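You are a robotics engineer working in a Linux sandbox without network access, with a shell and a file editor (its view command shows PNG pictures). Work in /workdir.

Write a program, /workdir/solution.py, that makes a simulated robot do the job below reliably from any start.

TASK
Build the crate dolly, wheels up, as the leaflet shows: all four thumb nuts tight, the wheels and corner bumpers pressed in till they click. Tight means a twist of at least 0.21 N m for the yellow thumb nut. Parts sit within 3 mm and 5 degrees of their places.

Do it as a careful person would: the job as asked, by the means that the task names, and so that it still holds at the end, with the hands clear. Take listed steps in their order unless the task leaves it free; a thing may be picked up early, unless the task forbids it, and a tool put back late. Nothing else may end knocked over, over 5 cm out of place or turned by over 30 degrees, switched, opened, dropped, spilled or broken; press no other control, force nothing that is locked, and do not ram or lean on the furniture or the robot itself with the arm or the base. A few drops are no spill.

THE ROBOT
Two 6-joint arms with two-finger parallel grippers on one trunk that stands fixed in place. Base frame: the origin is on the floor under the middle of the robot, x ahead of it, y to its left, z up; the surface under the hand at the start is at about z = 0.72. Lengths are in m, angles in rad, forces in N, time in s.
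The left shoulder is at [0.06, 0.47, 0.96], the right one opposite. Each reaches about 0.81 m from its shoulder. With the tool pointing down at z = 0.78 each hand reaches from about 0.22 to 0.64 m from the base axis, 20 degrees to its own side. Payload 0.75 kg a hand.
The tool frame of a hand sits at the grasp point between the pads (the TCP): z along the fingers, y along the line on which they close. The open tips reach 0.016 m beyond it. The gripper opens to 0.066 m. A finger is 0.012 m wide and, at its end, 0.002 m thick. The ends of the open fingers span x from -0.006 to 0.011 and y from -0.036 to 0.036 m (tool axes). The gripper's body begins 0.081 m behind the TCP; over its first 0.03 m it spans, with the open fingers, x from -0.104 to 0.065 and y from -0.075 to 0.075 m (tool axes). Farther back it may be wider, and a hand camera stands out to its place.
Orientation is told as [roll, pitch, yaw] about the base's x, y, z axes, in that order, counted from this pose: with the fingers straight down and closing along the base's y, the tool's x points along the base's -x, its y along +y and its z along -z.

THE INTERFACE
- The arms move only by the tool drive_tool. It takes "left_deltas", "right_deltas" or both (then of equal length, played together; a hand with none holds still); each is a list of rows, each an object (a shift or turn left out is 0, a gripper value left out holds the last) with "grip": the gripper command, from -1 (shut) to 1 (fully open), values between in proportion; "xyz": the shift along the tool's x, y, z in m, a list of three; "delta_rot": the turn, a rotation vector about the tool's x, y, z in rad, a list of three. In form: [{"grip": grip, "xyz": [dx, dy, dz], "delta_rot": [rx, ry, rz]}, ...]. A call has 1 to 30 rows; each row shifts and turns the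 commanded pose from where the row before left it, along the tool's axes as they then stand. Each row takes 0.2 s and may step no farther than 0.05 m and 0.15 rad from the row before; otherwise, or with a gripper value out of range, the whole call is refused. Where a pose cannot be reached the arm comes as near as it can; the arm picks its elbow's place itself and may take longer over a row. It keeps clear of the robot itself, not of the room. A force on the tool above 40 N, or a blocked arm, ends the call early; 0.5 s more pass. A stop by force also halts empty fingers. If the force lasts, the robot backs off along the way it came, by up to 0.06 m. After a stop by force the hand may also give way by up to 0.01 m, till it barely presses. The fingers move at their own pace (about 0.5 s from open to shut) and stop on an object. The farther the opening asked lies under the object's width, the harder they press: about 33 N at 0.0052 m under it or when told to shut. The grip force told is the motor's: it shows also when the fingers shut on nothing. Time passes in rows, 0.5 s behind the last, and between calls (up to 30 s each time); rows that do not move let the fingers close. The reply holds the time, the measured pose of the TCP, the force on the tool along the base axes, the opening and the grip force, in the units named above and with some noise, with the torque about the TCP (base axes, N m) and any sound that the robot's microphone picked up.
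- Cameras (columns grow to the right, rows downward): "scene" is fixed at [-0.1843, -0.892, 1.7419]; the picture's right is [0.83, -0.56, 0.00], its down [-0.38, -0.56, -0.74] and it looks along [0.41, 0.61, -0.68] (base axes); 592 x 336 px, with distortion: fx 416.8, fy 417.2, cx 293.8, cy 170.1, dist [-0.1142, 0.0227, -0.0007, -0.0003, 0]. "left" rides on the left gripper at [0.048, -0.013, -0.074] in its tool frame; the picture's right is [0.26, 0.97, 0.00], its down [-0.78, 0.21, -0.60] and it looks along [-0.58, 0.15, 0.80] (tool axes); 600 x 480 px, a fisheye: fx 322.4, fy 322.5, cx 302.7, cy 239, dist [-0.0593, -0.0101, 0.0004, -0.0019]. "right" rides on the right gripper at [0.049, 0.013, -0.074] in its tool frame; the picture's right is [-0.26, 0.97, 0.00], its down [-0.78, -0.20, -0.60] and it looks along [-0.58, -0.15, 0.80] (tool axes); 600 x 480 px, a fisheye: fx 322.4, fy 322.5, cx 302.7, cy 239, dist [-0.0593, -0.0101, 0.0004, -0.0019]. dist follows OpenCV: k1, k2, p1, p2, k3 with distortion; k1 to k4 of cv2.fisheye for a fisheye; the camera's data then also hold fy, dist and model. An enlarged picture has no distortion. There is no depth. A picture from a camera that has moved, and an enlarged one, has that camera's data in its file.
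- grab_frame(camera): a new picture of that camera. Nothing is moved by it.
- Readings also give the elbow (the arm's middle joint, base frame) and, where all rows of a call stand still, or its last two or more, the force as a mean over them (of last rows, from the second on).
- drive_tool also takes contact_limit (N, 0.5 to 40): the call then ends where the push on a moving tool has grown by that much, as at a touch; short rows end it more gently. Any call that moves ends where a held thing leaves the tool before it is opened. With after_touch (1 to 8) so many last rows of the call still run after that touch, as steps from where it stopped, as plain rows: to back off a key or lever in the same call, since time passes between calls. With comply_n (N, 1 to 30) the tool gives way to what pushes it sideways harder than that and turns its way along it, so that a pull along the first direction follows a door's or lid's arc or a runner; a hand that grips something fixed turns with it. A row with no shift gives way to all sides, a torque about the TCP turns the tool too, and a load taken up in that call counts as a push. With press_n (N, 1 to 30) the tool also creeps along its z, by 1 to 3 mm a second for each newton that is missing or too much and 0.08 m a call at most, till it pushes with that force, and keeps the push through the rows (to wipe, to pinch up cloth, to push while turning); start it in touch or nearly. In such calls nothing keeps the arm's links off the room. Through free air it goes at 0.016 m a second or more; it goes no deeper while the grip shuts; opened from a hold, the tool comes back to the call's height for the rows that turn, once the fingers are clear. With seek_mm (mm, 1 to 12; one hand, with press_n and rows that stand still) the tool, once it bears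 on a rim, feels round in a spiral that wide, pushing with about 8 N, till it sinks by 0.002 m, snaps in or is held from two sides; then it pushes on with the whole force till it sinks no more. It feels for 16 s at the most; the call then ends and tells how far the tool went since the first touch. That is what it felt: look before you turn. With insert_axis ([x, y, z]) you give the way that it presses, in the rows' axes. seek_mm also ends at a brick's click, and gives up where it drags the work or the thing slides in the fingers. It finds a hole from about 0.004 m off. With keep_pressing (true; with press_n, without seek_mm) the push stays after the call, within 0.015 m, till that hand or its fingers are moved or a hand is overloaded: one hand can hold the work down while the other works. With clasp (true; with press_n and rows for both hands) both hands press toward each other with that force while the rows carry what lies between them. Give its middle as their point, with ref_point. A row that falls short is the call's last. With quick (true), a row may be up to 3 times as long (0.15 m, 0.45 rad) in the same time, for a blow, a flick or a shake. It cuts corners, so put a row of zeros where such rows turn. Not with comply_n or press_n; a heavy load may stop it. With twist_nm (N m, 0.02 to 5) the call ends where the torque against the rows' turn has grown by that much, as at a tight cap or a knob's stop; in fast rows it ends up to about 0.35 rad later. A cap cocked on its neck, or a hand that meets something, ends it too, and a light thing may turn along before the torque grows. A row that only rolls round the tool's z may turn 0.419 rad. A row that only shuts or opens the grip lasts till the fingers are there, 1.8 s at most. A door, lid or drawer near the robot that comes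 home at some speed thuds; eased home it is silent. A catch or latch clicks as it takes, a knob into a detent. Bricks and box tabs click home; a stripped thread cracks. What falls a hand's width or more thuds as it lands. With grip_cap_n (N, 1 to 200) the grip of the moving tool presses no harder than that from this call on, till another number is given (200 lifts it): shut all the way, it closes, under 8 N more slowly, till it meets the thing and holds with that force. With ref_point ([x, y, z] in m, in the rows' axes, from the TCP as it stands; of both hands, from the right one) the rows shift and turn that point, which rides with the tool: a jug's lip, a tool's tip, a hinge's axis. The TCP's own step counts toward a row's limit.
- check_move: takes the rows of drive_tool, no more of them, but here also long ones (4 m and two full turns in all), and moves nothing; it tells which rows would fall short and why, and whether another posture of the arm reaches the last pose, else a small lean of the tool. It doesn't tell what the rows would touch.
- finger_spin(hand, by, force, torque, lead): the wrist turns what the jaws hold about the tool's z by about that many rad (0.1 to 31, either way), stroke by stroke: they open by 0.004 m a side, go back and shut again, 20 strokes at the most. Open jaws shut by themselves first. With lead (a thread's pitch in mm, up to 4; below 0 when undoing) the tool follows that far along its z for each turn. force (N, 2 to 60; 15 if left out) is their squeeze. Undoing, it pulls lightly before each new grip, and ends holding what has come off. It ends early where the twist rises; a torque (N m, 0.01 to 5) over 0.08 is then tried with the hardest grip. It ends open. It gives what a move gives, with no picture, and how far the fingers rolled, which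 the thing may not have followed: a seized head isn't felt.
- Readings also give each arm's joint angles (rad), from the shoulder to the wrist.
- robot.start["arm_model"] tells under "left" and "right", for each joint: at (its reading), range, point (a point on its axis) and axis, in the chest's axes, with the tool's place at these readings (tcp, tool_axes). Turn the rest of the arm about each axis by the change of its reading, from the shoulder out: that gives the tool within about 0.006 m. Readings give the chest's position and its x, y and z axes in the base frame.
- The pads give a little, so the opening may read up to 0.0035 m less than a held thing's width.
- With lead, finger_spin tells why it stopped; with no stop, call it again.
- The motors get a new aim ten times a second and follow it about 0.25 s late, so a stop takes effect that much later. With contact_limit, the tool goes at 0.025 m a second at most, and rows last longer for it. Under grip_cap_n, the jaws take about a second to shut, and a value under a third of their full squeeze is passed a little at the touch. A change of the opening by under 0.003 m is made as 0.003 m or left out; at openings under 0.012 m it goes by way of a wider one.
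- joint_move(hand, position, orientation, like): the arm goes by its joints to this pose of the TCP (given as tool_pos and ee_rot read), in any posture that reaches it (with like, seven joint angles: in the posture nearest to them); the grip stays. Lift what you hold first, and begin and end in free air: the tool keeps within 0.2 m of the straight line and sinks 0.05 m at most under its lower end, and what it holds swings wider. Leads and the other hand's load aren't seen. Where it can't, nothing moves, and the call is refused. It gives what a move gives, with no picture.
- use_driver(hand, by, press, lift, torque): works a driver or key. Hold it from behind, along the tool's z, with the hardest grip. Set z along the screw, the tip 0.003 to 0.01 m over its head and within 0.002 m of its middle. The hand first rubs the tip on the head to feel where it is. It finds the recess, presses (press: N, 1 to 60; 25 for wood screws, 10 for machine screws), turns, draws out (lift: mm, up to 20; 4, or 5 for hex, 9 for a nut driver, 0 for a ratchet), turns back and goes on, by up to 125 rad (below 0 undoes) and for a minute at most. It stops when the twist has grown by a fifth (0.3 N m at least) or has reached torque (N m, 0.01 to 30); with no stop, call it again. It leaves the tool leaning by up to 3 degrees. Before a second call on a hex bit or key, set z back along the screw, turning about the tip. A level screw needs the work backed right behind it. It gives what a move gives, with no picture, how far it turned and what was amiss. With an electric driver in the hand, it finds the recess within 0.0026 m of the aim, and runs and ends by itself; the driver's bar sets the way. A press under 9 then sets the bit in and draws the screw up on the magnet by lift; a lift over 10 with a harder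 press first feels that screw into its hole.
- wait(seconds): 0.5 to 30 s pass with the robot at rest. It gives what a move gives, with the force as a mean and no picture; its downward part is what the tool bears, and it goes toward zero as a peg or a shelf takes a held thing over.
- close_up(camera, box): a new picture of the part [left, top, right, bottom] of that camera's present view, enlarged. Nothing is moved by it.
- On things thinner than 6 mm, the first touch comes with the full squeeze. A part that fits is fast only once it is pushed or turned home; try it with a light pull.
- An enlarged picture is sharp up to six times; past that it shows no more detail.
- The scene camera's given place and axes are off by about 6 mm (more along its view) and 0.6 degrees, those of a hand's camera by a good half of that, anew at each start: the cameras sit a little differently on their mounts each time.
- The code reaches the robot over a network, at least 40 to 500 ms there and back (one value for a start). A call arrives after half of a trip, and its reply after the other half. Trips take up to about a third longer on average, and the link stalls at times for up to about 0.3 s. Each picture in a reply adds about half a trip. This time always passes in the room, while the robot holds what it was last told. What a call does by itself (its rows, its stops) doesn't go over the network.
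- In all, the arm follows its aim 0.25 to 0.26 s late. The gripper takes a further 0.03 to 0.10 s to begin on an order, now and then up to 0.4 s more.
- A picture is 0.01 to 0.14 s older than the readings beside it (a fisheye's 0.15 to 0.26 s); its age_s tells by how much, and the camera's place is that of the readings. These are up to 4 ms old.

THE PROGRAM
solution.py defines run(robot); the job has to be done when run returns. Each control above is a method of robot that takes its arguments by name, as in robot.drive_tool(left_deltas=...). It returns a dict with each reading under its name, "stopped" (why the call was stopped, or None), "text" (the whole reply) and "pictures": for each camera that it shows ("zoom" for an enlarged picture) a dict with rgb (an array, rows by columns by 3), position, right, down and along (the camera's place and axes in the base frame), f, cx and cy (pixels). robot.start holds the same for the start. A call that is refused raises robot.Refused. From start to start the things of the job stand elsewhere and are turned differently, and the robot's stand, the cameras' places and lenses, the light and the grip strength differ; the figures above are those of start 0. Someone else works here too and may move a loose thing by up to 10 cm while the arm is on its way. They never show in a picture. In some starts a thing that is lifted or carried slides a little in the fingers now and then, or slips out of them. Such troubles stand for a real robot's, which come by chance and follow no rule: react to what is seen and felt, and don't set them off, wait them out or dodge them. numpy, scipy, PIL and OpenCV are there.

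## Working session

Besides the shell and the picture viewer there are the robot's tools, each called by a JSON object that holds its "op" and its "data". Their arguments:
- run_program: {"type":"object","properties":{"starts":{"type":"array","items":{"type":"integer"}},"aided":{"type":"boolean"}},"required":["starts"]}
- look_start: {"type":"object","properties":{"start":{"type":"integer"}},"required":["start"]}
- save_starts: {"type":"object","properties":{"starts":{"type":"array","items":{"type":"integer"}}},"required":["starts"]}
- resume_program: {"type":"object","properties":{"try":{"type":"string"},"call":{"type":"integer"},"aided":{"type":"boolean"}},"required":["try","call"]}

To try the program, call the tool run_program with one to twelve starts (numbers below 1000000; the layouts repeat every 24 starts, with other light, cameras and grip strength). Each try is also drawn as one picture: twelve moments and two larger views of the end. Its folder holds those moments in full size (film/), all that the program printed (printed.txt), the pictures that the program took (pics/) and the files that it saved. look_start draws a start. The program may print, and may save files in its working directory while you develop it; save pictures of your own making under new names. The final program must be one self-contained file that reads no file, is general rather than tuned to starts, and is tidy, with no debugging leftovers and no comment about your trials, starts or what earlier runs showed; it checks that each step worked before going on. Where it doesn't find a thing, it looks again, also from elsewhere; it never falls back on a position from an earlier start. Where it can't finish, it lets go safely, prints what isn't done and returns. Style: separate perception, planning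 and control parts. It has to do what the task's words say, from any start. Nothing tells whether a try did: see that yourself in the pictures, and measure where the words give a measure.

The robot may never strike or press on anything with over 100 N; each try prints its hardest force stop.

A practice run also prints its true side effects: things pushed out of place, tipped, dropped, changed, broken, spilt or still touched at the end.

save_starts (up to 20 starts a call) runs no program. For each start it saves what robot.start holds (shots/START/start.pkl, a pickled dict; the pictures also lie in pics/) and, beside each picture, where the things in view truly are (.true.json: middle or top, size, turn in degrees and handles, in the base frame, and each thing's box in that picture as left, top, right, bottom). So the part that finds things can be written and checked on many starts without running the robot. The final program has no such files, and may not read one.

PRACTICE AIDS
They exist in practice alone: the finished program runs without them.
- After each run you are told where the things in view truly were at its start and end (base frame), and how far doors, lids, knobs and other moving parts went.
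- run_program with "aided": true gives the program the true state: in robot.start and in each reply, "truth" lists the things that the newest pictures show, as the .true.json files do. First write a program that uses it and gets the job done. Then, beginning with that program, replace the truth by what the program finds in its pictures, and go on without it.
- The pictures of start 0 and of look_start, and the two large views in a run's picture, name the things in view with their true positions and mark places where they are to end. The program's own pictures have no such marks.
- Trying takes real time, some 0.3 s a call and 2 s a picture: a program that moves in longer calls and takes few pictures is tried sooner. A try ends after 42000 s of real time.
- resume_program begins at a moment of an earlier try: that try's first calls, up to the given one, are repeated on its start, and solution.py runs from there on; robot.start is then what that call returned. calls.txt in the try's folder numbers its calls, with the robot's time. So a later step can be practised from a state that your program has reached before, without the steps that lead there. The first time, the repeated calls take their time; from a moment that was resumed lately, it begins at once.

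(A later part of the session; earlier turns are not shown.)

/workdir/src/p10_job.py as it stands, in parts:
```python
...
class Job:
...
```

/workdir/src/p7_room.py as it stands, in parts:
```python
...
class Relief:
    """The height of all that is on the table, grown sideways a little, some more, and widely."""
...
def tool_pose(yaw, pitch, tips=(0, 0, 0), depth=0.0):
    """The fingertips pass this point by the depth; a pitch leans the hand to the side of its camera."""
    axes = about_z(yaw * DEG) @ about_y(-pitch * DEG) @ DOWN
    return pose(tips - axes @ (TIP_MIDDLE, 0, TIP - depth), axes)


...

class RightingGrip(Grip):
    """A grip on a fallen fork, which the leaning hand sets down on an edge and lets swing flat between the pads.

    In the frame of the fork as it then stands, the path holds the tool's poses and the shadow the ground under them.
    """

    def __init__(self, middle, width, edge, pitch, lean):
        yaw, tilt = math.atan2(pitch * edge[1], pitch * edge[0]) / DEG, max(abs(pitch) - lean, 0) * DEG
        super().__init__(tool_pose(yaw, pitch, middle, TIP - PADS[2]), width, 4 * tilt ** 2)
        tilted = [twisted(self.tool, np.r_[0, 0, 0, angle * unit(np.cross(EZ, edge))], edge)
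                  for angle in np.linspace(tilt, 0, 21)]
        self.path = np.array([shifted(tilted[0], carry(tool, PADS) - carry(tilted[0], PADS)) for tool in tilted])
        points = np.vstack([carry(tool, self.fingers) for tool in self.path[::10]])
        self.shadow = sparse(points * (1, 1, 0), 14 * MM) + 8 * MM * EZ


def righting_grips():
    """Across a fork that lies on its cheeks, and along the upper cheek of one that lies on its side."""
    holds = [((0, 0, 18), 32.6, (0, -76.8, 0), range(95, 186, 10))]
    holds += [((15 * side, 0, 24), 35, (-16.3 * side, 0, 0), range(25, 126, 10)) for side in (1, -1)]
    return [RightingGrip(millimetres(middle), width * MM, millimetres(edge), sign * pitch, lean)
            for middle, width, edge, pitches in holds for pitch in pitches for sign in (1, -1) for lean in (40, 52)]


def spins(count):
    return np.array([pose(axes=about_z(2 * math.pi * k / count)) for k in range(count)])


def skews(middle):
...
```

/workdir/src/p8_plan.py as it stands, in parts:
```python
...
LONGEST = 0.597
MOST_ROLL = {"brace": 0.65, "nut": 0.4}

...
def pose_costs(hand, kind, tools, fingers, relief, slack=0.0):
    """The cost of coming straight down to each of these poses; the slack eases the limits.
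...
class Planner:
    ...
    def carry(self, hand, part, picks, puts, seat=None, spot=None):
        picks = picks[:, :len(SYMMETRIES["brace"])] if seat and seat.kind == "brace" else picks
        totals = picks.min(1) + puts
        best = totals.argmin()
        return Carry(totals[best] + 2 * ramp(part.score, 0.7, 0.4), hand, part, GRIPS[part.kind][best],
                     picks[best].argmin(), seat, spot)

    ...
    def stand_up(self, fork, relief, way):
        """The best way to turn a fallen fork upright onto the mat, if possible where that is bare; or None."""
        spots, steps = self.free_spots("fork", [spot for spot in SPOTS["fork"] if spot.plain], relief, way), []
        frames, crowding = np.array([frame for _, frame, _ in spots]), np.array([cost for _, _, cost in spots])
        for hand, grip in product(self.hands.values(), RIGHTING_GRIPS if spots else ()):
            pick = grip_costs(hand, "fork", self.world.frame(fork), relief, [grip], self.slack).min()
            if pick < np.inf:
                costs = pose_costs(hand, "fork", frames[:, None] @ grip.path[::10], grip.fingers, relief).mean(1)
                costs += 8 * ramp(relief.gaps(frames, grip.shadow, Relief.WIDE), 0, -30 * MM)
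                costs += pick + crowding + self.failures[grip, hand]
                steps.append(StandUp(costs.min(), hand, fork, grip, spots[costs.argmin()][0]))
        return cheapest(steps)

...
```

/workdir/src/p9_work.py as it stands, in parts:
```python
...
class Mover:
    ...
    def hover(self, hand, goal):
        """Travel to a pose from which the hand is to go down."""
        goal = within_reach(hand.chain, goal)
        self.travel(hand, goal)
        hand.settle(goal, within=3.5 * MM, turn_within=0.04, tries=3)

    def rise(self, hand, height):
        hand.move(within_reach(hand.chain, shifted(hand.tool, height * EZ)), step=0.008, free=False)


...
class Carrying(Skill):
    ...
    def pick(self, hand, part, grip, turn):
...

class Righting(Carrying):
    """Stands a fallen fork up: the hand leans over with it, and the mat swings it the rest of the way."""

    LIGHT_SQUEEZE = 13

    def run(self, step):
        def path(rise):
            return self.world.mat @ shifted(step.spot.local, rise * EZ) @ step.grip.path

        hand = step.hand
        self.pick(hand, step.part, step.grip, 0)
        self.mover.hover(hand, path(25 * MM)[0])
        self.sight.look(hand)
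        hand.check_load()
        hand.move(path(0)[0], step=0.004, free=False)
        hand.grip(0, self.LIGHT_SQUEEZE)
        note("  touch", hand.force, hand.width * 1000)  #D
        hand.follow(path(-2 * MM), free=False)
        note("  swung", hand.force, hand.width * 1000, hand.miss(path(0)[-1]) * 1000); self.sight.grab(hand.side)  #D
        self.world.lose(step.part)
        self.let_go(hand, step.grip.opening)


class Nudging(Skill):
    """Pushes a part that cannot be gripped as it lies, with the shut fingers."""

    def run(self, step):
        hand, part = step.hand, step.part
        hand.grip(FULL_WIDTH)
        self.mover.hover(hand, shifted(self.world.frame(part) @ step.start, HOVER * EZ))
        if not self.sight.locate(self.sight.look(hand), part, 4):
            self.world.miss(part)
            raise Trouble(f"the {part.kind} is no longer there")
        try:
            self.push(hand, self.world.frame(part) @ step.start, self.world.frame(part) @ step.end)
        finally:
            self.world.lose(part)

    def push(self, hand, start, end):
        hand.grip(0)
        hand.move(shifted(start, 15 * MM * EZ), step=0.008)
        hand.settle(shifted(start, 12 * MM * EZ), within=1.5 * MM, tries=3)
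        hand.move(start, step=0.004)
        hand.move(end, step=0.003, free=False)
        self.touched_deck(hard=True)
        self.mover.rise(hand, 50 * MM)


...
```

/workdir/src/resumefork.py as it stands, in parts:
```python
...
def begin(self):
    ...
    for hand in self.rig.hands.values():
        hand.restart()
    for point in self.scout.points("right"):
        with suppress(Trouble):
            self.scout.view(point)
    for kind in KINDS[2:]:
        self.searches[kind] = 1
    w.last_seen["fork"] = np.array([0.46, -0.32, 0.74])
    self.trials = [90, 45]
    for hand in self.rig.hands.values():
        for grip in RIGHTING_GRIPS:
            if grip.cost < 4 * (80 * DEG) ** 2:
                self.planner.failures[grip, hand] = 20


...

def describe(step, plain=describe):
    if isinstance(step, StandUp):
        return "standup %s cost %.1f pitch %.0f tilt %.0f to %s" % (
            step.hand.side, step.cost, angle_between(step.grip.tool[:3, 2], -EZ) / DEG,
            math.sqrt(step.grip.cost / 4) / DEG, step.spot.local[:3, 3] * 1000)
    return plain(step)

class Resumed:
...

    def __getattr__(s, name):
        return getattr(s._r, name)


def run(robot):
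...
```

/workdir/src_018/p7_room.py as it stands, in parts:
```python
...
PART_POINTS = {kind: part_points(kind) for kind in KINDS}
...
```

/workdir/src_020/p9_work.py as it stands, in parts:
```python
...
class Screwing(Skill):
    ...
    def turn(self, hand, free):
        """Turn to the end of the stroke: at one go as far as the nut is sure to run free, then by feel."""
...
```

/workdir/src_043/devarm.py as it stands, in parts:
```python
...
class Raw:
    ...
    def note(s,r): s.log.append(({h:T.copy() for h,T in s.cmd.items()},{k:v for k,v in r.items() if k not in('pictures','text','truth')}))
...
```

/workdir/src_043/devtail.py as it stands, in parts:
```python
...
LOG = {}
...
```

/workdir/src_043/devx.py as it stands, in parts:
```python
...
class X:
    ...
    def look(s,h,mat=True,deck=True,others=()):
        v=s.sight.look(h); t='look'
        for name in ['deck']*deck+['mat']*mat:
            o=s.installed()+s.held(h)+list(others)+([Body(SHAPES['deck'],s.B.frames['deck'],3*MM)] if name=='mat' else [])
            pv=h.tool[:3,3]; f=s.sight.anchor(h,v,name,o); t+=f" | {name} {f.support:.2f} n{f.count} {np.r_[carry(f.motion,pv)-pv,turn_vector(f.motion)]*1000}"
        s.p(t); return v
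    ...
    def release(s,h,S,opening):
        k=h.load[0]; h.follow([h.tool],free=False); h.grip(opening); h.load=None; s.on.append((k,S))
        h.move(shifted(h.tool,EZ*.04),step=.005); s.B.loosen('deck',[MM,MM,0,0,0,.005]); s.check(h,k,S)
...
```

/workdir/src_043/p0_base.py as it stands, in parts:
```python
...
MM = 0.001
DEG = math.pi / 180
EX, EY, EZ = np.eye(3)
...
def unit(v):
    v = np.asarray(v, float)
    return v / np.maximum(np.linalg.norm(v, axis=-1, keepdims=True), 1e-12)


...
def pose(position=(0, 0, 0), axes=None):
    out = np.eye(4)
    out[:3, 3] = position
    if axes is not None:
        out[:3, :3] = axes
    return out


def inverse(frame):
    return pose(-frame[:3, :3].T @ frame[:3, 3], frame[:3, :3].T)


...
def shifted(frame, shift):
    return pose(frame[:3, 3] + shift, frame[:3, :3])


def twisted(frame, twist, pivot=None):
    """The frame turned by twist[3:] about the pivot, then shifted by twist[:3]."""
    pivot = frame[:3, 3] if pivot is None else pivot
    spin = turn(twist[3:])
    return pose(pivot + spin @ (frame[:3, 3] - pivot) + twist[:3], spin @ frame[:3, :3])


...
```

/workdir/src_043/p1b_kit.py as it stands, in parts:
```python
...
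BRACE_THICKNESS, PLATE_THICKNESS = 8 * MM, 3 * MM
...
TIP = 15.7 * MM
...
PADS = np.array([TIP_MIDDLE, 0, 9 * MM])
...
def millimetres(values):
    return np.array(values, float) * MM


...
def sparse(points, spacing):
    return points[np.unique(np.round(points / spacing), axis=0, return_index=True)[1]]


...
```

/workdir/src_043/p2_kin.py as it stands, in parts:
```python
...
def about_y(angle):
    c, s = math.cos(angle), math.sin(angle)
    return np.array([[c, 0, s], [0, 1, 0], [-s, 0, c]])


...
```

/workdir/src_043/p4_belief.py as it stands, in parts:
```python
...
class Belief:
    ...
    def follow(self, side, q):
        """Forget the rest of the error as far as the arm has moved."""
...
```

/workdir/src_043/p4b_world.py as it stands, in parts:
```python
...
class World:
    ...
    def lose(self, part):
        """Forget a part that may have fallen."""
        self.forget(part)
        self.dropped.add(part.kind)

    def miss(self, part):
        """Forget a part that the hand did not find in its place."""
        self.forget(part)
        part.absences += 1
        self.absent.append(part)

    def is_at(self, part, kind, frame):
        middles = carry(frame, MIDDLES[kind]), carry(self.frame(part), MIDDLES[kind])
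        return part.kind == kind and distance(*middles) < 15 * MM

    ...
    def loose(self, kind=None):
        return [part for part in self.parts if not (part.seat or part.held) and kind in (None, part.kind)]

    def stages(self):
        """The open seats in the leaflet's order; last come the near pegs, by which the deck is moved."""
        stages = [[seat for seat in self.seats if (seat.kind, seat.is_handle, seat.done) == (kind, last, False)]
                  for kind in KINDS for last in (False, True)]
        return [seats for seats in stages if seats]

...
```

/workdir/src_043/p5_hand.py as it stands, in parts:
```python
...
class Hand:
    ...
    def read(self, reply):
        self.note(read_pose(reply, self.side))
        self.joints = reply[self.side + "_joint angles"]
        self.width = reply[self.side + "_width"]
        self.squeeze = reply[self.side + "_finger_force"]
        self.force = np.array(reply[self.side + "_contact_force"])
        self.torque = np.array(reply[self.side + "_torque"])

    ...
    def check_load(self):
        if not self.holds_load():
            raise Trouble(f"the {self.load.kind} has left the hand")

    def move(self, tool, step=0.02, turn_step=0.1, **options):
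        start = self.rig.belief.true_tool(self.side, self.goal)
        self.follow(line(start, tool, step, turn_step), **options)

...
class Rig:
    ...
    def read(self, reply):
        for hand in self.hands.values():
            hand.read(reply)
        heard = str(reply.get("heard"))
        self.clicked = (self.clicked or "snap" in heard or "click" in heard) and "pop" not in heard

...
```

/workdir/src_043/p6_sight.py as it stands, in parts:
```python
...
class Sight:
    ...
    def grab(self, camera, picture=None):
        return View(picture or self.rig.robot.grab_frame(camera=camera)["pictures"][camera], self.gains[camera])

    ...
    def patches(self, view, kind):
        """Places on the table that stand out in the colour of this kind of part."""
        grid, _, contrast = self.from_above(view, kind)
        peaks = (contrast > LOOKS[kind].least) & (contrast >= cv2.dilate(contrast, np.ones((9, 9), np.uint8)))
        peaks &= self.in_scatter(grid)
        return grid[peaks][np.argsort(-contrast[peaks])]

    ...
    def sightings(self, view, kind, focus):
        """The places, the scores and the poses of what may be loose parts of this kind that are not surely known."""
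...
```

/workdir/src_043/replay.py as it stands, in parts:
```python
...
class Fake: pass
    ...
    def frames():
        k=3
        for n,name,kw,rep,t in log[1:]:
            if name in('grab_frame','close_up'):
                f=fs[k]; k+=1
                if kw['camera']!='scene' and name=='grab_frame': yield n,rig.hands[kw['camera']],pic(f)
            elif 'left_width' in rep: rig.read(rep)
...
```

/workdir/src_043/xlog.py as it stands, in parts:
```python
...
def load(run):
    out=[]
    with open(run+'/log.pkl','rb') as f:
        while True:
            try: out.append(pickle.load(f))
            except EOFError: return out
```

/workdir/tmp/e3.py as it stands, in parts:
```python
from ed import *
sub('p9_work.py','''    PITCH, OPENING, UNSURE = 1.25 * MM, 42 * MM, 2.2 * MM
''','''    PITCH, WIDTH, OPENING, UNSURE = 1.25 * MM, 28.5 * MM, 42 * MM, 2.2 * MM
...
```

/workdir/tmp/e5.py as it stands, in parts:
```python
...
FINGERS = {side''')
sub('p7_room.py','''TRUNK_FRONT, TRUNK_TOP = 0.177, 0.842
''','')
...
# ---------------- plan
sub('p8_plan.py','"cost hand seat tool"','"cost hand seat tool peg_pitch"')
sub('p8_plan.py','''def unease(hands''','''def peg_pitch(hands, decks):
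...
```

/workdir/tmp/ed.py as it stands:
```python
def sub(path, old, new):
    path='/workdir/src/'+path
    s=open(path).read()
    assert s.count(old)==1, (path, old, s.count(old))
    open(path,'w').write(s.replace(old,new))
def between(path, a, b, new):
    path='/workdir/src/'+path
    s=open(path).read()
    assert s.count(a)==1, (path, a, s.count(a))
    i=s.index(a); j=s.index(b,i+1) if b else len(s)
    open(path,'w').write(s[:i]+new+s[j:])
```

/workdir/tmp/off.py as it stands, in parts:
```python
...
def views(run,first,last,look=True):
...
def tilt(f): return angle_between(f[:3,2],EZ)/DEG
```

```bash
cd /workdir/tmp; cat t_zoom.py | head -30; ls ../runs/047_start186/pics | head; ls ../runs/047_start186/pics | wc -l; ls ../runs/047_start186/*.pkl; cat ../src/p4b_world.py
```

```text
import sys,glob,cv2,numpy as np
sys.path.insert(0,'/workdir/src'); sys.path.insert(0,'/workdir/tmp')
from xlog import load
from mont import montage
def pics(run):
    d='/workdir/runs/'+run; log=load(d); fs=sorted(glob.glob(d+'/pics/*.png'),key=lambda f:int(f.split('/')[-1].split('_')[0]))[3:]
    ns=[n for n,name,kw,r,t in log if name in('grab_frame','close_up')]
    return dict(zip(ns,fs))
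if __name__=='__main__':
    P=pics(sys.argv[1]); box=[int(v) for v in sys.argv[2].split(',')]
    ns=[int(a) for a in sys.argv[3:]]
    montage([cv2.imread(P[n])[box[1]:box[3],box[0]:box[2]] for n in ns],'/workdir/tmp/a.png',min(3,len(ns)),400,[str(n) for n in ns])
389_right.json
389_right.png
391_scene.json
391_scene.png
392_left.json
392_left.png
393_right.json
393_right.png
398_right.json
398_right.png
406
../runs/047_start186/log.pkl
../runs/047_start186/s0019.pkl
../runs/047_start186/s0021.pkl
../runs/047_start186/s0039.pkl
../runs/047_start186/s0042.pkl
../runs/047_start186/s0056.pkl
../runs/047_start186/s0132.pkl
../runs/047_start186/s0135.pkl
../runs/047_start186/s0140.pkl
../runs/047_start186/s0143.pkl
../runs/047_start186/s0227.pkl
../runs/047_start186/s0293.pkl
../runs/047_start186/s0302.pkl
../runs/047_start186/s0306.pkl
../runs/047_start186/s0388.pkl
../runs/047_start186/s0436.pkl
../runs/047_start186/s0468.pkl
from p0_base import *
from p1b_kit import *
# ======================================================================
# The state of the job: parts, seats, and what carries them
# ======================================================================

KINDS = ("brace", "fork", "nut", "wheel", "bumper")
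UNFASTENED = {"brace": 0.0, "fork": 0.0, "nut": 7.5 * MM, "wheel": 1 * MM, "bumper": 4.5 * MM}
COUNTS = {"brace": 2, "fork": 4, "nut": 4, "wheel": 4, "bumper": 4}


class Part:
    """A part at a pose on the mat or the deck, or in a hand."""

    def __init__(self, kind, carrier, local, score=0.0):
        self.kind, self.carrier, self.local, self.score = kind, carrier, local, score
        self.seat, self.width, self.jaws, self.regrips = None, 0.0, FULL_WIDTH, 0
        self.twists, self.tumbled, self.absences = [], False, 0

    @property
    def held(self):
        return self.carrier not in ("mat", "deck")

    @property
    def shape(self):
        return held_shape(self.kind, self.jaws) if self.held else SHAPES[self.kind]


class Seat:
    """A place on the deck for a part."""

    carrier = "deck"

    def __init__(self, kind, name, local):
        self.kind, self.name, self.local = kind, name, local
        self.part, self.done, self.leeway, self.silent_presses = None, False, 0.0, 0
        self.is_handle = kind == "bumper" and local[0, 3] < 0

    def __str__(self):
        return f"{self.name} {self.kind}"

    def misfit(self, local):
        """How far a part at this pose on the deck is from the seat: sideways, upwards, and in angle."""
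        shift, axes = local[:3, 3] - self.local[:3, 3], self.local[:3, :3].T @ local[:3, :3]
        lean, yaw = angle_between(axes[:, 2], EZ), math.atan2(axes[1, 0], axes[0, 0])
        lean = min(lean, math.pi - lean) if self.kind == "wheel" else lean
        yaw = {"brace": wrapped(yaw, math.pi), "fork": yaw}.get(self.kind, 0)
        return math.hypot(*shift[:2]), shift[2], math.hypot(lean, yaw)

    def holds(self, local, slack=1.0):
        """Whether a part at this pose is on the seat, if not yet fastened."""
        aside, rise, angle = self.misfit(local)
        return max(aside, -rise) < 3 * MM * slack and rise < UNFASTENED[self.kind] + 2.5 * MM and angle < 0.12 * slack


def make_seats():
    rows = {1: "far", -1: "near"}
    seats = [Seat("brace", rows[sx], pose((sx * ROW, 0, 0))) for sx in rows]
    for sx, sy in CORNERS:
        name = rows[sx] + (" left" if sy > 0 else " right")
        fork = Seat("fork", name, pose((sx * ROW, sy * PIN, BRACE_THICKNESS), about_z((1 - sy) * math.pi / 2)))
        seats += [fork,
                  Seat("nut", name, pose((sx * ROW, sy * STUD, BRACE_THICKNESS + PLATE_THICKNESS))),
                  Seat("wheel", name, fork.local @ pose((0, 0, AXLE_HEIGHT), Z_TO_X)),
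                  Seat("bumper", name, pose((sx * PEG_X, sy * PEG_Y, 0)))]
    return seats


class World:
    def __init__(self, belief):
        self.belief = belief
        self.parts = []
        self.seats = make_seats()
        self.last_seen, self.dropped, self.absent = {}, set(), []
        self.deck_found = True

    @property
    def mat(self):
        return self.belief.frames["mat"]

    @property
    def deck(self):
        return self.belief.frames["deck"]

    def carrier_frame(self, carrier):
        if carrier in self.belief.frames:
            return self.belief.frames[carrier]
        return self.belief.true_tool(carrier, self.belief.angles[carrier])

    def frame(self, part):
        return self.carrier_frame(part.carrier) @ part.local

    def put(self, part, frame, carrier=None):
        part.carrier = carrier or ("deck" if self.over_deck(frame[:3, 3]) else "mat")
        part.local = inverse(self.carrier_frame(part.carrier)) @ frame

    def forget(self, part):
        self.unseat(part)
        self.parts.remove(part)
        self.last_seen[part.kind] = self.frame(part)[:3, 3]

    def lose(self, part):
        """Forget a part that may have fallen."""
        self.forget(part)
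        self.dropped.add(part.kind)

    def miss(self, part):
        """Forget a part that the hand did not find in its place."""
        self.forget(part)
        part.absences += 1
        self.absent.append(part)

    def is_at(self, part, kind, frame):
        middles = carry(frame, MIDDLES[kind]), carry(self.frame(part), MIDDLES[kind])
        return part.kind == kind and distance(*middles) < 15 * MM

    def seat(self, part, seat, rise=0.0):
        part.carrier, part.local = "deck", shifted(seat.local, rise * EZ)
        part.seat, seat.part, seat.done = seat, part, seat.kind in ("brace", "fork")
        if not self.wants(part.kind):
            self.parts = [other for other in self.parts if other.seat or other.kind != part.kind]

    def wants(self, kind):
        return any(seat.kind == kind and not seat.part for seat in self.seats)

    def unseat(self, part):
        if part.seat:
            part.seat.part, part.seat.done, part.seat = None, False, None

    def missing(self, kind):
        return COUNTS[kind] - sum(part.kind == kind for part in self.parts)

    def loose(self, kind=None):
        return [part for part in self.parts if not (part.seat or part.held) and kind in (None, part.kind)]

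    def stages(self):
        """The open seats in the leaflet's order; last come the near pegs, by which the deck is moved."""
        stages = [[seat for seat in self.seats if (seat.kind, seat.is_handle, seat.done) == (kind, last, False)]
                  for kind in KINDS for last in (False, True)]
        return [seats for seats in stages if seats]

    def over_deck(self, points):
        local = carry(inverse(self.deck), points)
        return (np.abs(local[..., :2]) < DECK_HALF).all(-1)

    def over_mat(self, points, margin=0.0):
        return (np.abs(carry(inverse(self.mat), points)[..., :2]) < MAT_HALF + margin).all(-1)

    def ground(self, points):
        """The height of the table, the mat or the deck under these points."""
        flat = np.asarray(points)[..., :2]
        deck, mat = (top[2, 3] - (flat - top[:2, 3]) @ top[:2, 2] / top[2, 2] for top in (self.deck, self.mat))
        level = np.concatenate([flat, mat[..., None]], -1)
        return np.where(self.over_deck(level), deck, mat - MAT_THICKNESS * ~self.over_mat(level))

    def body(self, thing, margin=-0.3 * MM, weight=1.0):
        if thing in ("mat", "deck"):
            return Body(SHAPES[thing], self.belief.frames[thing], margin, weight)
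        return Body(thing.shape, self.frame(thing), margin, weight)

    def bodies(self, margin=0.0, without=()):
        return [self.body(thing, margin) for thing in ("deck", *self.parts) if thing not in without]
```

```bash
cd /workdir/tmp; cat > t_miss.py <<'E'
from off import *
import off
run='047_start186'; d='/workdir/runs/'+run
fs=sorted(glob.glob(d+'/pics/*.png'),key=lambda f:int(f.split('/')[-1].split('_')[0]))[4:]
ns=[n for n,name,kw,r,t in load(d) if name in('grab_frame','close_up')]
print(len(fs),len(ns)); P=dict(zip(ns,fs)); print(P[72],P[80])
off.pics=lambda r:P
for n,job,v in views(run,72,80):
    w,s=job.world,job.sight
    for f in w.loose('fork'): w.miss(f)
    print('view',n,v.eye*1000,[(p.kind,p.absences,w.frame(p)[:3,3]*1000) for p in w.absent])
    print(' patches',s.patches(v,'fork')[:,:2].round(3).tolist())
    for point,score,frame in s.sightings(v,'fork',w.last_seen['fork']):
        print('   ',point*1000,score,None if frame is None else (frame[:3,3]*1000,tilt(frame),[w.is_at(o,'fork',frame) for o in w.absent]))
E
python3 t_miss.py
```

```text
199 199
/workdir/runs/047_start186/pics/469_right.png /workdir/runs/047_start186/pics/477_right.png
view 72 [ 477.1 -164.2  917.1] [('fork', 2, array([ 581.2, -135.9,  727.6])), ('fork', 2, array([ 581.2, -135.9,  727.6]))]
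 patches [[0.625, -0.136], [0.593, -0.104], [0.493, -0.0]]
    [ 625.  -136.2  737.7] 0.4547629015823833 (array([ 585.4, -117.3,  726.6]), 0.1827814777023474, [True, True])
    [ 593.  -104.2  737.7] 0.4647271068410336 (array([ 585.5, -117.2,  726.4]), 0.19083375744050368, [True, True])
view 74 [436.3 -97.  894.5] [('fork', 2, array([ 581.4, -135.9,  727.5])), ('fork', 2, array([ 581.4, -135.9,  727.5]))]
 patches [[0.609, -0.125], [0.497, -0.017], [0.493, 0.019], [0.513, 0.171], [0.545, 0.231]]
    [ 609.  -125.   737.7] 0.49000731816744014 (array([ 584.9, -116.6,  726.7]), 0.27548558526018696, [True, True])
view 76 [ 500.4 -249.1  933.2] [('fork', 2, array([ 581.4, -135.9,  727.5])), ('fork', 2, array([ 581.4, -135.9,  727.5]))]
 patches [[0.585, -0.113]]
    [ 585.  -113.1  737.7] 0.31176083808781097 (array([ 585.9, -116.8,  725.7]), 0.7174240002020215, [True, True])
view 78 [ 578.4 -257.9  894.8] [('fork', 2, array([ 581.4, -135.8,  727.5])), ('fork', 2, array([ 581.4, -135.8,  727.5]))]
 patches [[0.63, -0.142]]
    [ 630.4 -141.9  737.6] 0.27775151452254415 (array([ 586.2, -118.1,  726.7]), 0.9664191188366368, [True, True])
view 80 [ 522.1 -169.2  916.3] [('fork', 2, array([ 581.4, -135.9,  727.5])), ('fork', 2, array([ 581.4, -135.9,  727.5]))]
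 patches [[0.589, -0.109], [0.625, -0.137]]
    [ 589.  -109.2  737.7] 0.47980454678231127 (array([ 586.2, -117.3,  726.1]), 0.2287830851717595, [True, True])
    [ 625.  -137.2  737.6] 0.48205766157164637 (array([ 586.2, -117.3,  726.1]), 0.2464492117413755, [True, True])
```

```bash
cd /workdir; sed -n 60,231p src/p5_hand.py; cat tmp/t_fork.py; cat tmp/ed.py
```

```text
    def tool(self):
        return self.rig.belief.true_tool(self.side, self.q)

    @property
    def other(self):
        return next(hand for hand in self.rig.hands.values() if hand is not self)

    def reading_for(self, tool):
        return self.rig.belief.reading_for(self.side, tool)

    def lead(self, q):
        loads = self.chain.loads(q)
        sag, band = self.SAG[0] + self.SAG[1] * loads, self.BAND[0] + self.BAND[1] * np.abs(loads)
        return sag + self.trim[0] + np.maximum(band + self.trim[1], 0) * self.way

    def aim(self, q):
        """The command that brings the joints from their last goal to these readings."""
        self.way = np.clip(self.way + (q - self.goal) / self.REVERSAL, -1, 1)
        self.goal = q
        return shifted(self.chain.forward(q + self.lead(q)), self.drift)

    def aims(self, tools, force=(0, 0, 0), point=(0, 0, 0)):
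        """The commands for these poses, with the joints wound up to press with this force at a point of the tool."""
        commands = []
        for tool in tools:
            q = self.reading_for(tool)
            torques = self.chain.jacobian(q).T @ np.r_[force, np.cross(tool[:3, :3] @ point, force)]
            commands.append(self.aim(q + torques / self.STIFFNESS))
        return commands

    def relaxed(self):
        """The command under which the joints rest where they are, in the middle of their friction."""
        self.goal, self.way = self.q, np.zeros(6)
        return self.aim(self.q)

    def learn_lag(self):
        """After a move through free air: lead further where the tool or a joint fell short, and start from here.

        A lack of stretch counts less for the joints, as a small one takes large turns.
        """
        short = self.goal - self.q
        self.drift += 0.1 * np.clip(self.chain.jacobian(self.q)[:3] @ short, -6 * MM, 6 * MM)
        short = np.clip(short - 0.5 * self.STRETCHING * (self.STRETCHING @ short), -0.02, 0.02)
        self.trim = np.clip(self.trim + [0.3 * short, 0.15 * short * self.way], -self.MOST_TRIM, self.MOST_TRIM)
        self.goal = self.q

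    def restart(self):
        """Tell the robot to stay as it is: after a stop or a shortfall it has changed its command."""
        self.drift *= 0
        command = self.relaxed()
        angles = Rotation.from_matrix(command[:3, :3] @ DOWN).as_euler("xyz")
        try:
            self.rig.read(self.rig.robot.joint_move(hand=self.side, position=command[:3, 3].tolist(),
                                                    orientation=angles.tolist(), like=list(self.joints)))
        except self.rig.robot.Refused:
            note("RESTART REFUSED")  #D
            command = self.chain.forward(self.q)
        self.command, self.goal = command, self.q

    def follow(self, tools, still=1, free=True, force=(0, 0, 0), point=(0, 0, 0), quick=False):
        self.rig.drive({self: self.aims(tools, force, point)}, still, quick=quick)
        if free:
            self.learn_lag()

    def seek(self, way):
        """Let the robot feel for the hole that the load has missed."""
        try:
            self.rig.send({self: [{}] * 3}, press_n=8, seek_mm=3, insert_axis=(way @ self.tool[:3, :3]).tolist())
        except Stopped:
            self.check_load()
        else:
            self.restart()

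    def holds_load(self):
        return self.squeeze > 6 and self.width > self.held_width - 4 * MM

    def check_load(self):
        if not self.holds_load():
            raise Trouble(f"the {self.load.kind} has left the hand")

    def move(self, tool, step=0.02, turn_step=0.1, **options):
        start = self.rig.belief.true_tool(self.side, self.goal)
        self.follow(line(start, tool, step, turn_step), **options)

    def miss(self, tool, point=(0, 0, 0)):
        """The twist from where the tool is to this pose, taken at a point that rides with the tool."""
        return twist_between(self.tool @ pose(point), tool @ pose(point))

    def settle(self, tool, within=0.7 * MM, turn_within=0.012, tries=5, point=(0, 0, 0), weights=(1, 1, 1)):
        """Correct the pose in free air till it is near enough; after a jump past it there are a few more tries."""
        far_off, miss = 0, self.miss(tool, point)
        for left in range(tries, -4, -1):
            before, miss = miss, self.miss(tool, point)
            excess = np.linalg.norm(miss[:3] * weights) - within
            if excess < 0 and np.linalg.norm(miss[3:]) < turn_within:
                return
            far_off = (far_off + 1) * (np.linalg.norm(miss[:3]) > 5 * MM + within and miss[:3] @ before[:3] > 0)
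            if far_off == 5 or far_off >= 3 and self.force @ unit(miss[:3]) < -7:
                self.trim *= 0
                self.restart()
                raise Trouble("something is in the way of the hand")
            jumped = excess > 1.2 * MM and distance(before[:3], miss[:3]) > 2 * MM
            if left <= -3 * jumped:
                return
            self.follow([tool])

    def grip(self, width, squeeze=FULL_SQUEEZE):
        if width == 0 or abs(width - self.width) > 2 * MM:
            self.rig.drive({self: []}, 0, width, squeeze)

    def release(self, width):
        """Stop pushing and twisting, then open the jaws."""
        self.rig.drive({self: [self.relaxed()]}, 1, width)


class Rig:
    """The robot with both arms."""

    ROWS = 30

    def __init__(self, robot):
        self.robot = robot
        chest = np.array(robot.start["chest position"])
        self.belief = Belief({side: Chain(chest + robot.start["arm_model"][side]["point"][1]) for side in SIDES})
        self.hands = {side: Hand(self, side) for side in SIDES}
        self.clicked = False

    def read(self, reply):
        for hand in self.hands.values():
            hand.read(reply)
        heard = str(reply.get("heard"))
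        self.clicked = (self.clicked or "snap" in heard or "click" in heard) and "pop" not in heard

    def heard_click(self):
        """Whether a part has clicked home since this was last asked, and has not popped out again."""
        clicked, self.clicked = self.clicked, False
        return clicked

    def send(self, rows, **options):
        try:
            reply = self.robot.drive_tool(**{hand.side + "_deltas": steps for hand, steps in rows.items()}, **options)
        except self.robot.Refused as refusal:
            for hand in rows:
                hand.restart()
            raise Trouble(f"the move was refused: {refusal}")
        self.read(reply)
        if reply["stopped"] or "out of reach" in reply["text"]:
            note("STOP", [line for line in reply["text"].split("\n") if "out of reach" in line or line.startswith("stopped")])  #D
            fell_short = max(np.abs(hand.goal - hand.q).max() for hand in rows) > 0.08
            for hand in rows:
                hand.restart()
            if reply["stopped"] or fell_short:
                raise Stopped((reply["stopped"] or "the arm cannot go there").split(";")[0])

    def drive(self, commands, still=1, width=None, squeeze=FULL_SQUEEZE, quick=False):
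        """Take the hands through lists of commanded poses of equal length, rest, and then set the jaws."""
        rows = {hand: [] for hand in commands}
        for targets in zip(*commands.values()):
            count = max(len(line(hand.command, target, 0.045, 0.44 if quick else 0.14))
                        for hand, target in zip(commands, targets))
            for hand, target in zip(commands, targets):
                start = hand.command
                for k in range(count):
                    after = blend(start, target, (k + 1) / count)
                    step = inverse(hand.command) @ after
                    rows[hand].append({"xyz": step[:3, 3].tolist(), "delta_rot": turn_vector(step).tolist()})
                    hand.command = after
        last = [{}] * still + ([] if width is None else [{"grip": float(min(2 * width / FULL_WIDTH - 1, 1))}])
        rows = {hand: steps + last for hand, steps in rows.items()}
        options = {"grip_cap_n": squeeze} if width == 0 else {}
        for first in range(0, len(next(iter(rows.values()))), self.ROWS):
            self.send({hand: steps[first:first + self.ROWS] for hand, steps in rows.items()}, quick=quick, **options)
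from t_drop import *
import t_drop
def app(rig,w,P,st,rng):
    if isinstance(st,StandUp):
        h,p=st.hand,st.part; T=w.frame(p)@st.grip.tool; a=lean(T)
        r0=route(h,tool_pose(0,0,(.3,math.copysign(.5,h.chain.shoulder[1]),.94)),within_reach(h.chain,shifted(T,HOVER*EZ)),Relief(w))
        p.carrier=h.side; p.local=inverse(st.grip.tool); h.load=p; h.width=st.grip.width
        path=w.mat@st.spot.local@st.grip.path
        r=route(h,within_reach(h.chain,shifted(T,30*MM*EZ)),shifted(path[0],25*MM*EZ),Relief(w)); h.load=None
        tilt=angle_between((path[0]@p.local)[:3,2],EZ)/DEG
        w.put(p,w.mat@st.spot.local,'mat')
        return 'UP(%d>%d t%d c%.1f%s%s)'%(a,lean(path[0]),tilt,st.cost,'' if r else ' NOROUTE','' if r0 else ' NOROUTE0')
    if isinstance(st,Nudge):
        p=st.part; F=w.frame(p); d=(F@st.end)[:3,3]-(F@st.start)[:3,3]; P.nudges+=1
        w.put(p,settle(w,p,shifted(F,d-unit(d)*10*MM),rng)); return 'SHOVE>t%.0f'%(angle_between(w.frame(p)[:3,2],EZ)/DEG)
    return apply0(rig,w,P,st,rng)
apply0=t_drop.apply; t_drop.apply=app
def sim(lay,seed):
    rng=np.random.default_rng(seed*100+lay); rig,w=setup(lay); P=Planner(rig.hands,w)
    if w.missing('fork')>0: return
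    while w.stages()[0][0].kind in('brace','fork'):
        st=P.next_step(w.stages())
        if isinstance(st,Carry) and st.part.kind=='fork':
            r2,w2,P2,p=copy.deepcopy((rig,w,P,st.part)); a=w2.frame(p); b=w.deck@st.seat.local if st.seat else w.carrier_frame(st.spot.carrier)@st.spot.local
            F=blend(a,b,rng.random()); mode=rng.integers(2)
            F=pose(F[:3,3]+rng.normal(0,.015,3),about_z(rng.uniform(0,7))@(turn(EX*149*DEG) if mode else about_y(rng.choice([1,-1])*math.pi/2)))@pose(-COM['fork'])
            w2.put(p,settle(w2,p,F,rng)); p.tumbled=True; t=time.time(); F=w2.frame(p); loc=p.local.copy(); car=p.carrier
            saved=pickle.dumps((r2.belief,w2,p))
            ok,out=finish(r2,w2,P2,rng,lambda:p.seat is not None)
            print('OK ' if ok else 'BAD',lay,car,loc[:3,3]*1000,'up',(F[2,:3]*100),'%.0fs'%(time.time()-t),' '.join(o for o in out if o!='f'),flush=True)
            if not ok: open('badf_%d_%d_%d.pkl'%(lay,seed,abs(loc[1,3]*1000)),'wb').write(saved)
        app(rig,w,P,st,rng)
if __name__=='__main__':
    for a in sys.argv[2:]: sim(int(a),int(sys.argv[1]))
def sub(path, old, new):
    path='/workdir/src/'+path
    s=open(path).read()
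    assert s.count(old)==1, (path, old, s.count(old))
    open(path,'w').write(s.replace(old,new))
def between(path, a, b, new):
    path='/workdir/src/'+path
    s=open(path).read()
    assert s.count(a)==1, (path, a, s.count(a))
    i=s.index(a); j=s.index(b,i+1) if b else len(s)
    open(path,'w').write(s[:i]+new+s[j:])
```

```bash
cd /workdir/tmp; cat > e1.py <<'E'
from ed import *
between('p7_room.py','class RightingGrip(Grip):','def spins(count):','''class RightingGrip(Grip):
    """A grip on a fallen fork, which the leaning hand sets down on an edge and takes through these tilts.

    In the frame of the fork as it then stands, the path holds the tool's poses and the shadow the ground under them.
    """

    def __init__(self, tool, width, edge, tilts):
        super().__init__(tool, width, 4 * (tilts[0] * DEG) ** 2)
        tilted = [twisted(tool, np.r_[0, 0, 0, tilt * DEG * unit(np.cross(EZ, edge))], edge)
                  for tilt in np.linspace(*tilts, 21)]
        self.path = np.array([shifted(tilted[0], carry(tool, PADS) - carry(tilted[0], PADS)) for tool in tilted])
        points = np.vstack([carry(tool, self.fingers) for tool in self.path[::10]])
        self.shadow = sparse(points * (1, 1, 0), 14 * MM) + 8 * MM * EZ


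def righting_grips():
    """A fork on its cheeks is held across, to swing between the pads; one on its side by the tail, to fall flat."""
    depth = TIP - PADS[2]
    across = [RightingGrip(tool_pose(-90 * sign, sign * pitch, 18 * MM * EZ, depth), 32.6 * MM, -76.8 * MM * EY,
                           (pitch - lean, 0))
              for pitch in range(95, 186, 10) for sign in (1, -1) for lean in (40, 52)]
    tails = {side: pose(millimetres((8 * side, -36, 1.5)), about_y(side * math.pi / 2)) for side in (1, -1)}
    return across + [RightingGrip(tail @ tool_pose(yaw, pitch, depth=depth), PLATE_THICKNESS, -16.3 * MM * side * EX,
                                  (48, 48))
                     for side, tail in tails.items() for yaw in (90, -90) for pitch in (-15, 0, 15, 30)]


''')
sub('p8_plan.py','MOST_ROLL = {"brace": 0.65, "nut": 0.4}','MOST_ROLL = {"brace": 0.65, "nut": 0.4, "fallen fork": 0.72}')
sub('p8_plan.py','''                costs = pose_costs(hand, "fork", frames[:, None] @ grip.path[::10], grip.fingers, relief).mean(1)
''','''                tools = frames[:, None] @ grip.path[::10]
                costs = pose_costs(hand, "fallen fork", tools, grip.fingers, relief).mean(1)
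''')
between('p9_work.py','class Righting(Carrying):','class Nudging(Skill):','''class Righting(Carrying):
    """Stands a fallen fork up: the hand leans over with it, and on the mat it goes the rest of the way."""

    LIGHT_SQUEEZE = 13

    def run(self, step):
        def path(rise):
            return self.world.mat @ shifted(step.spot.local, rise * EZ) @ grip.path

        hand, fork, grip = step.hand, step.part, step.grip
        self.pick(hand, fork, grip, 0)
        fork.local = inverse(grip.tool)
        self.mover.hover(hand, path(25 * MM)[0])
        self.sight.look(hand)
        hand.check_load()
        hand.move(path(0)[0], step=0.004, free=False)
        hand.grip(0, self.LIGHT_SQUEEZE)
        note("  touch", hand.force, hand.width * 1000)  #D
        hand.follow(path(-2 * MM), free=False)
        note("  swung", hand.force, hand.width * 1000, hand.miss(path(0)[-1]) * 1000); self.sight.grab(hand.side)  #D
        hand.release(grip.opening)
        self.world.lose(fork)
        hand.load = None
        hand.move(hand.tool @ pose(-25 * MM * EZ), step=0.003, free=False)
        self.mover.rise(hand, 30 * MM)


''')
E
python3 e1.py; cd ..; python3 - <<'E'
s=open('src/resumefork.py').read()
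a=s.index('    self.trials = [90, 45]'); b=s.index('def describe(step, plain')
s=s[:a]+'''    self.trials = [SIGN]


SIGN = 1


def lay_on_side(job, fork, sign):
    global RIGHTING_GRIPS
    w, saved, grips = job.world, RIGHTING_GRIPS, []
    F = pose(axes=about_y(sign * 44 * DEG) @ turn(EX * 147 * DEG))
    points = carry(F, PART_POINTS["fork"])
    F = shifted(F, np.r_[-points[:, :2].mean(0) + (0, -0.02), -points[:, 2].min()])
    for grip in righting_grips()[:40]:
        grip.path, grip.cost = np.array([F @ grip.tool] * 21), 0
        grip.shadow = sparse(carry(grip.path[0], grip.fingers) * (1, 1, 0), 14 * MM) + 8 * MM * EZ
        grips.append(grip)
    RIGHTING_GRIPS = grips
    step = job.planner.stand_up(fork, Relief(w, [fork]), (job.planner.station,) * 2)
    RIGHTING_GRIPS = saved
    note("LAY", step and describe(step))
    if step:
        job.righting.run(step)


Job.begin = begin
_checkpoint, _run = checkpoint, run


def checkpoint(job):
    _checkpoint(job)
    job.count = getattr(job, "count", 0) + 1
    forks = job.world.loose("fork")
    if job.world.stages()[0][0].kind != "fork" or job.count > 9 or LOG["robot"]._n > 110:
        raise SystemExit
    if forks and forks[0].local[2, 2] > 0.9:
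        raise SystemExit
    if forks and forks[0].local[2, 2] < -0.5 and job.trials:
        try:
            lay_on_side(job, forks[0], job.trials.pop(0))
        except Trouble as trouble:
            note("LAY TROUBLE", trouble)


'''+s[b:]
s=s.replace('''    def __getattr__(s, name):
        return''','''    def __getattr__(s, name):
        if "robot" in LOG and LOG["robot"]._n > 125 and name == "grab_frame":
            raise SystemExit
        return''')
open('src/resumefork.py','w').write(s)
E
cd tmp; time (timeout 100 python3 t_fork.py 2 0 1 2 > f1.txt & timeout 100 python3 t_fork.py 3 5 9 14 > f2.txt; wait); cut -c1-200 f1.txt f2.txt
```

```text
OK  0 deck [  59. -192.   18.] up [100.  -6.  -1.] 1s UP(3>42 t48 c11.4) Rfo Lfo Lfo Rfo
OK  0 deck [ 39. 169.  40.] up [ 27.  64. -72.] 1s SHOVE>t139 UP(3>52 t83 c13.2) Lfo Rfo Lfo
OK  0 mat [-91. 183.  43.] up [ 54.  42. -73.] 1s Rfo SHOVE>t151 UP(55>40 t54 c9.9) Lfo
OK  0 mat [ -39. -268.   40.] up [  0.  49. -87.] 0s UP(35>52 t63 c12.3) Rfo
OK  1 deck [   6. -164.   16.] up [97. -0. 23.] 1s UP(20>44 t48 c6.0) Rfo Lfo Rfo
OK  1 mat [-85. 252.  16.] up [100.   0.   0.] 1s Rfo Lfo UP(0>42 t48 c5.5) Lfo
OK  1 deck [ -41. -168.   42.] up [  0.  34. -94.] 0s UP(34>40 t85 c15.0) Rfo
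OK  1 mat [ 73. 242.  20.] up [100.   4.  -7.] 0s UP(13>44 t48 c6.2) Lfo
OK  2 mat [  74. -251.   21.] up [-96. -24. -12.] 1s Rfo Lfo Lfo UP(29>44 t48 c8.5) Rfo
OK  2 deck [ 84. 184.  42.] up [ -0.  40. -92.] 1s Rfo Lfo UP(31>40 t85 c14.7) Lfo
OK  2 mat [ -65. -206.   48.] up [-40.  31. -86.] 1s Lfo SHOVE>t162 UP(17>52 t93 c18.1) Rfo
OK  2 mat [-61. 260.  16.] up [100.   0.   0.] 0s UP(0>42 t48 c4.8) Lfo
OK  5 deck [ 68. 170.  40.] up [  1.  51. -86.] 1s UP(24>40 t85 c15.5) Lfo Rfo Rfo Lfo
OK  5 mat [  39. -209.   40.] up [ -0.  49. -87.] 1s Rfo Lfo UP(4>51 t103 c19.3) Rfo
OK  5 deck [ -72. -117.   45.] up [ -0.  58. -81.] 1s UP(39>52 t53 c10.0) Lfo Lfo
OK  5 deck [ -3. 151.  21.] up [-99.   1. -10.] 0s UP(15>44 t48 c5.4) Lfo
OK  9 mat [ 142. -244.   16.] up [-100.   -0.   -7.] 1s Rfo Lfo Lfo UP(15>44 t48 c5.8) Rfo
OK  9 mat [-39. 200.  53.] up [  0.  66. -75.] 1s Lfo Rfo UP(23>39 t75 c12.2) Lfo
OK  9 mat [ 82. 245.  16.] up [100.   0.  -0.] 0s Rfo UP(14>44 t48 c5.6) Lfo
OK  9 mat [  18. -233.   42.] up [-31.  47. -83.] 1s SHOVE>t151 UP(35>39 t75 c12.5) Rfo
OK  14 deck [ 80. 164.  40.] up [  1.  47. -88.] 1s Lfo Rfo Rfo UP(7>52 t93 c15.7) Lfo
OK  14 mat [  81. -260.   40.] up [  0.  49. -87.] 2s Rfo Lfo SHOVE>t151 SHOVE>t151 UP(5>40 t105 c19.0) Rfo
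OK  14 deck [ -27. -147.   41.] up [  0.  42. -91.] 1s Lfo UP(9>40 t105 c18.7) Rfo
OK  14 deck [ 45. 180.  17.] up [-99.   3. -13.] 0s UP(29>49 t48 c12.8) Lfo
real	0m13.249s
user	0m23.758s
sys	0m1.395s
```

```bash
cd /workdir; python3 build.py dev; cat src/resumefork.py >> solution.py; python3 tmp/lint.py solution.py
```

```text
3599 lines
once: ['__len__', '__str__']
undefined: ['refusal']
attr never read: ['Job']
twice: ['Job', 'describe', 'checkpoint', 'run']
1335             note("  along", name, "%.2f sd %.2f prior %.2f" % (np.linalg.solve(fit.information + np.eye(6), fit.evidence)[:3] @ along * 1000, fit.vagueness(along) * 1000, math.sqrt(self.belief.spread(hand.side, name, fit.pivot)[1, 1]) * 1000))  #D
1595         note("ADMIT", kind, score, frame[:3, 3] * 1000, "tilt %.0f" % (angle_between(frame[:3, 2], EZ) / DEG), [seat.name for seat in seats])  #D
2660             note("STOP", [line for line in reply["text"].split("\n") if "out of reach" in line or line.startswith("stopped")])  #D
2718         note("go", hand.side, len(tools), goal[:3, 3] * 1000, "lean %.0f" % (angle_between(goal[:3, 2], -EZ) / DEG), "q", hand.q * 10, "miss", hand.miss(goal) * 1000)  #D
2902             note("  MISS", attempt, "offset", offset * 1000, "drift", drift * 1000, "landing", self.landing(part, seat) * 1000)  #D
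3119                 note("  helper", helper.width * 1000, helper.force, helper.miss(self.world.deck @ peg_hold(helper, pitch)) * 1000)  #D
3177                 note("  free", free, hand.miss(self.tool(hand, seat, free)) * 1000, hand.force, -hand.torque[2] * -1)  #D
3196             note("  turn %.2f lag %.0f twist %.2f" % (self.roll, (hand.goal - hand.q)[5] * 1000, twists[-1]), hand.force, hand.width * 1000, hand.miss(self.tool(hand, seat, self.roll))[:3] * 1000)  #D
3237             note("  press", force, hand.force, hand.torque, "miss", hand.miss(goal(0), (TIP_MIDDLE, 0, TIP)) * 1000, int(self.rig.clicked))  #D
3297         note("  lead", self.station(holds) * 1000, [(hand.miss(frames[-1] @ hold) * 1000, hand.force) for hand, hold in holds.items()])  #D
3311         note("  deck at", twist_between(resting, inverse(self.world.mat) @ self.world.deck) * 1000, "from", station * 1000)  #D
3427                 note("TROUBLE", trouble, "" if isinstance(trouble, Trouble) else __import__("traceback").format_exc())  #D
3521         return "carry %s %s %s grip %d cost %.1f to %s" % (step.hand.side, step.part.kind, step.part.local[:3, 3] * 1000, GRIPS[step.part.kind].index(step.grip), step.cost, step.seat.name if step.seat else (step.spot.carrier, step.spot.local[:3, 3] * 1000))  #D
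3522     return "fasten %s %s %s cost %.1f" % (step.hand.side, step.seat.kind, step.seat.name, step.cost) if isinstance(step, Fasten) else str(step)  #D
3543     print(LOG["robot"]._n, *['%.2f' % x if isinstance(x, (float, np.floating)) else x for x in a], file=LOG["f"], flush=True)
```

{"op": "resume_program", "data": {"try": "043_start186", "call": 345}}

```text
start 186: the program ran to its end; ended at 689 s after 72 calls; force stops 0; side effects: none; picture: runs/048_start186/film.png
truly, at the start (base frame, m): dolly brace middle [0.407, 0.242, 0.74], turned -90.0 degrees; dolly brace middle [0.407, -0.102, 0.74], turned -90.0 degrees; wheel fork middle [0.43, 0.483, 0.747], turned -69.0 degrees; wheel fork middle [0.642, 0.328, 0.747], turned -90.0 degrees; wheel fork middle [0.515, -0.188, 0.747], turned -90.0 degrees; wheel fork middle [0.642, -0.188, 0.747], turned -90.0 degrees; yellow thumb nut middle [0.347, 0.402, 0.728], turned 9.0 degrees; dolly wheel middle [0.634, 0.565, 0.739], turned -77.0 degrees; corner bumper middle [0.533, 0.439, 0.736], turned 16.0 degrees; yellow thumb nut middle [0.348, 0.205, 0.728], turned -158.0 degrees; dolly wheel middle [0.694, 0.389, 0.745], turned -42.0 degrees; corner bumper middle [0.629, 0.457, 0.736], turned -90.0 degrees; yellow thumb nut middle [0.462, -0.237, 0.734], turned 80.0 degrees; dolly wheel middle [0.557, -0.258, 0.751], turned -90.0 degrees; corner bumper middle [0.584, -0.359, 0.735], turned 19.0 degrees; yellow thumb nut middle [0.495, -0.382, 0.728], turned 65.0 degrees
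truly, at the end (base frame, m): dolly brace middle [0.373, 0.133, 0.754], turned -102.0 degrees; dolly brace middle [0.502, 0.105, 0.749], turned -102.0 degrees; wheel fork middle [0.397, 0.237, 0.778], turned 168.0 degrees; wheel fork middle [0.525, 0.21, 0.774], turned 167.0 degrees; wheel fork middle [0.64, -0.122, 0.747], turned 179.0 degrees; wheel fork middle [0.48, 0.002, 0.775], turned -12.0 degrees; yellow thumb nut middle [0.347, 0.402, 0.728], turned 9.0 degrees; dolly wheel middle [0.634, 0.565, 0.739], turned -77.0 degrees; corner bumper middle [0.533, 0.439, 0.736], turned 16.0 degrees; yellow thumb nut middle [0.561, 0.344, 0.734], turned 54.0 degrees; dolly wheel middle [0.694, 0.389, 0.745], turned -43.0 degrees; corner bumper middle [0.629, 0.457, 0.736], turned -90.0 degrees; yellow thumb nut middle [0.462, -0.237, 0.734], turned 80.0 degrees; dolly wheel middle [0.557, -0.258, 0.751], turned -90.0 degrees; corner bumper middle [0.584, -0.359, 0.734], turned 19.0 degrees; yellow thumb nut middle [0.495, -0.382, 0.728], turned 65.0 degrees
Not done: far left nut, far left wheel, far left bumper, far right nut, far right wheel, far right bumper, near left nut, near left wheel, near left bumper, near right fork, near right nut, near right wheel, near right bumper
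stopped early
```

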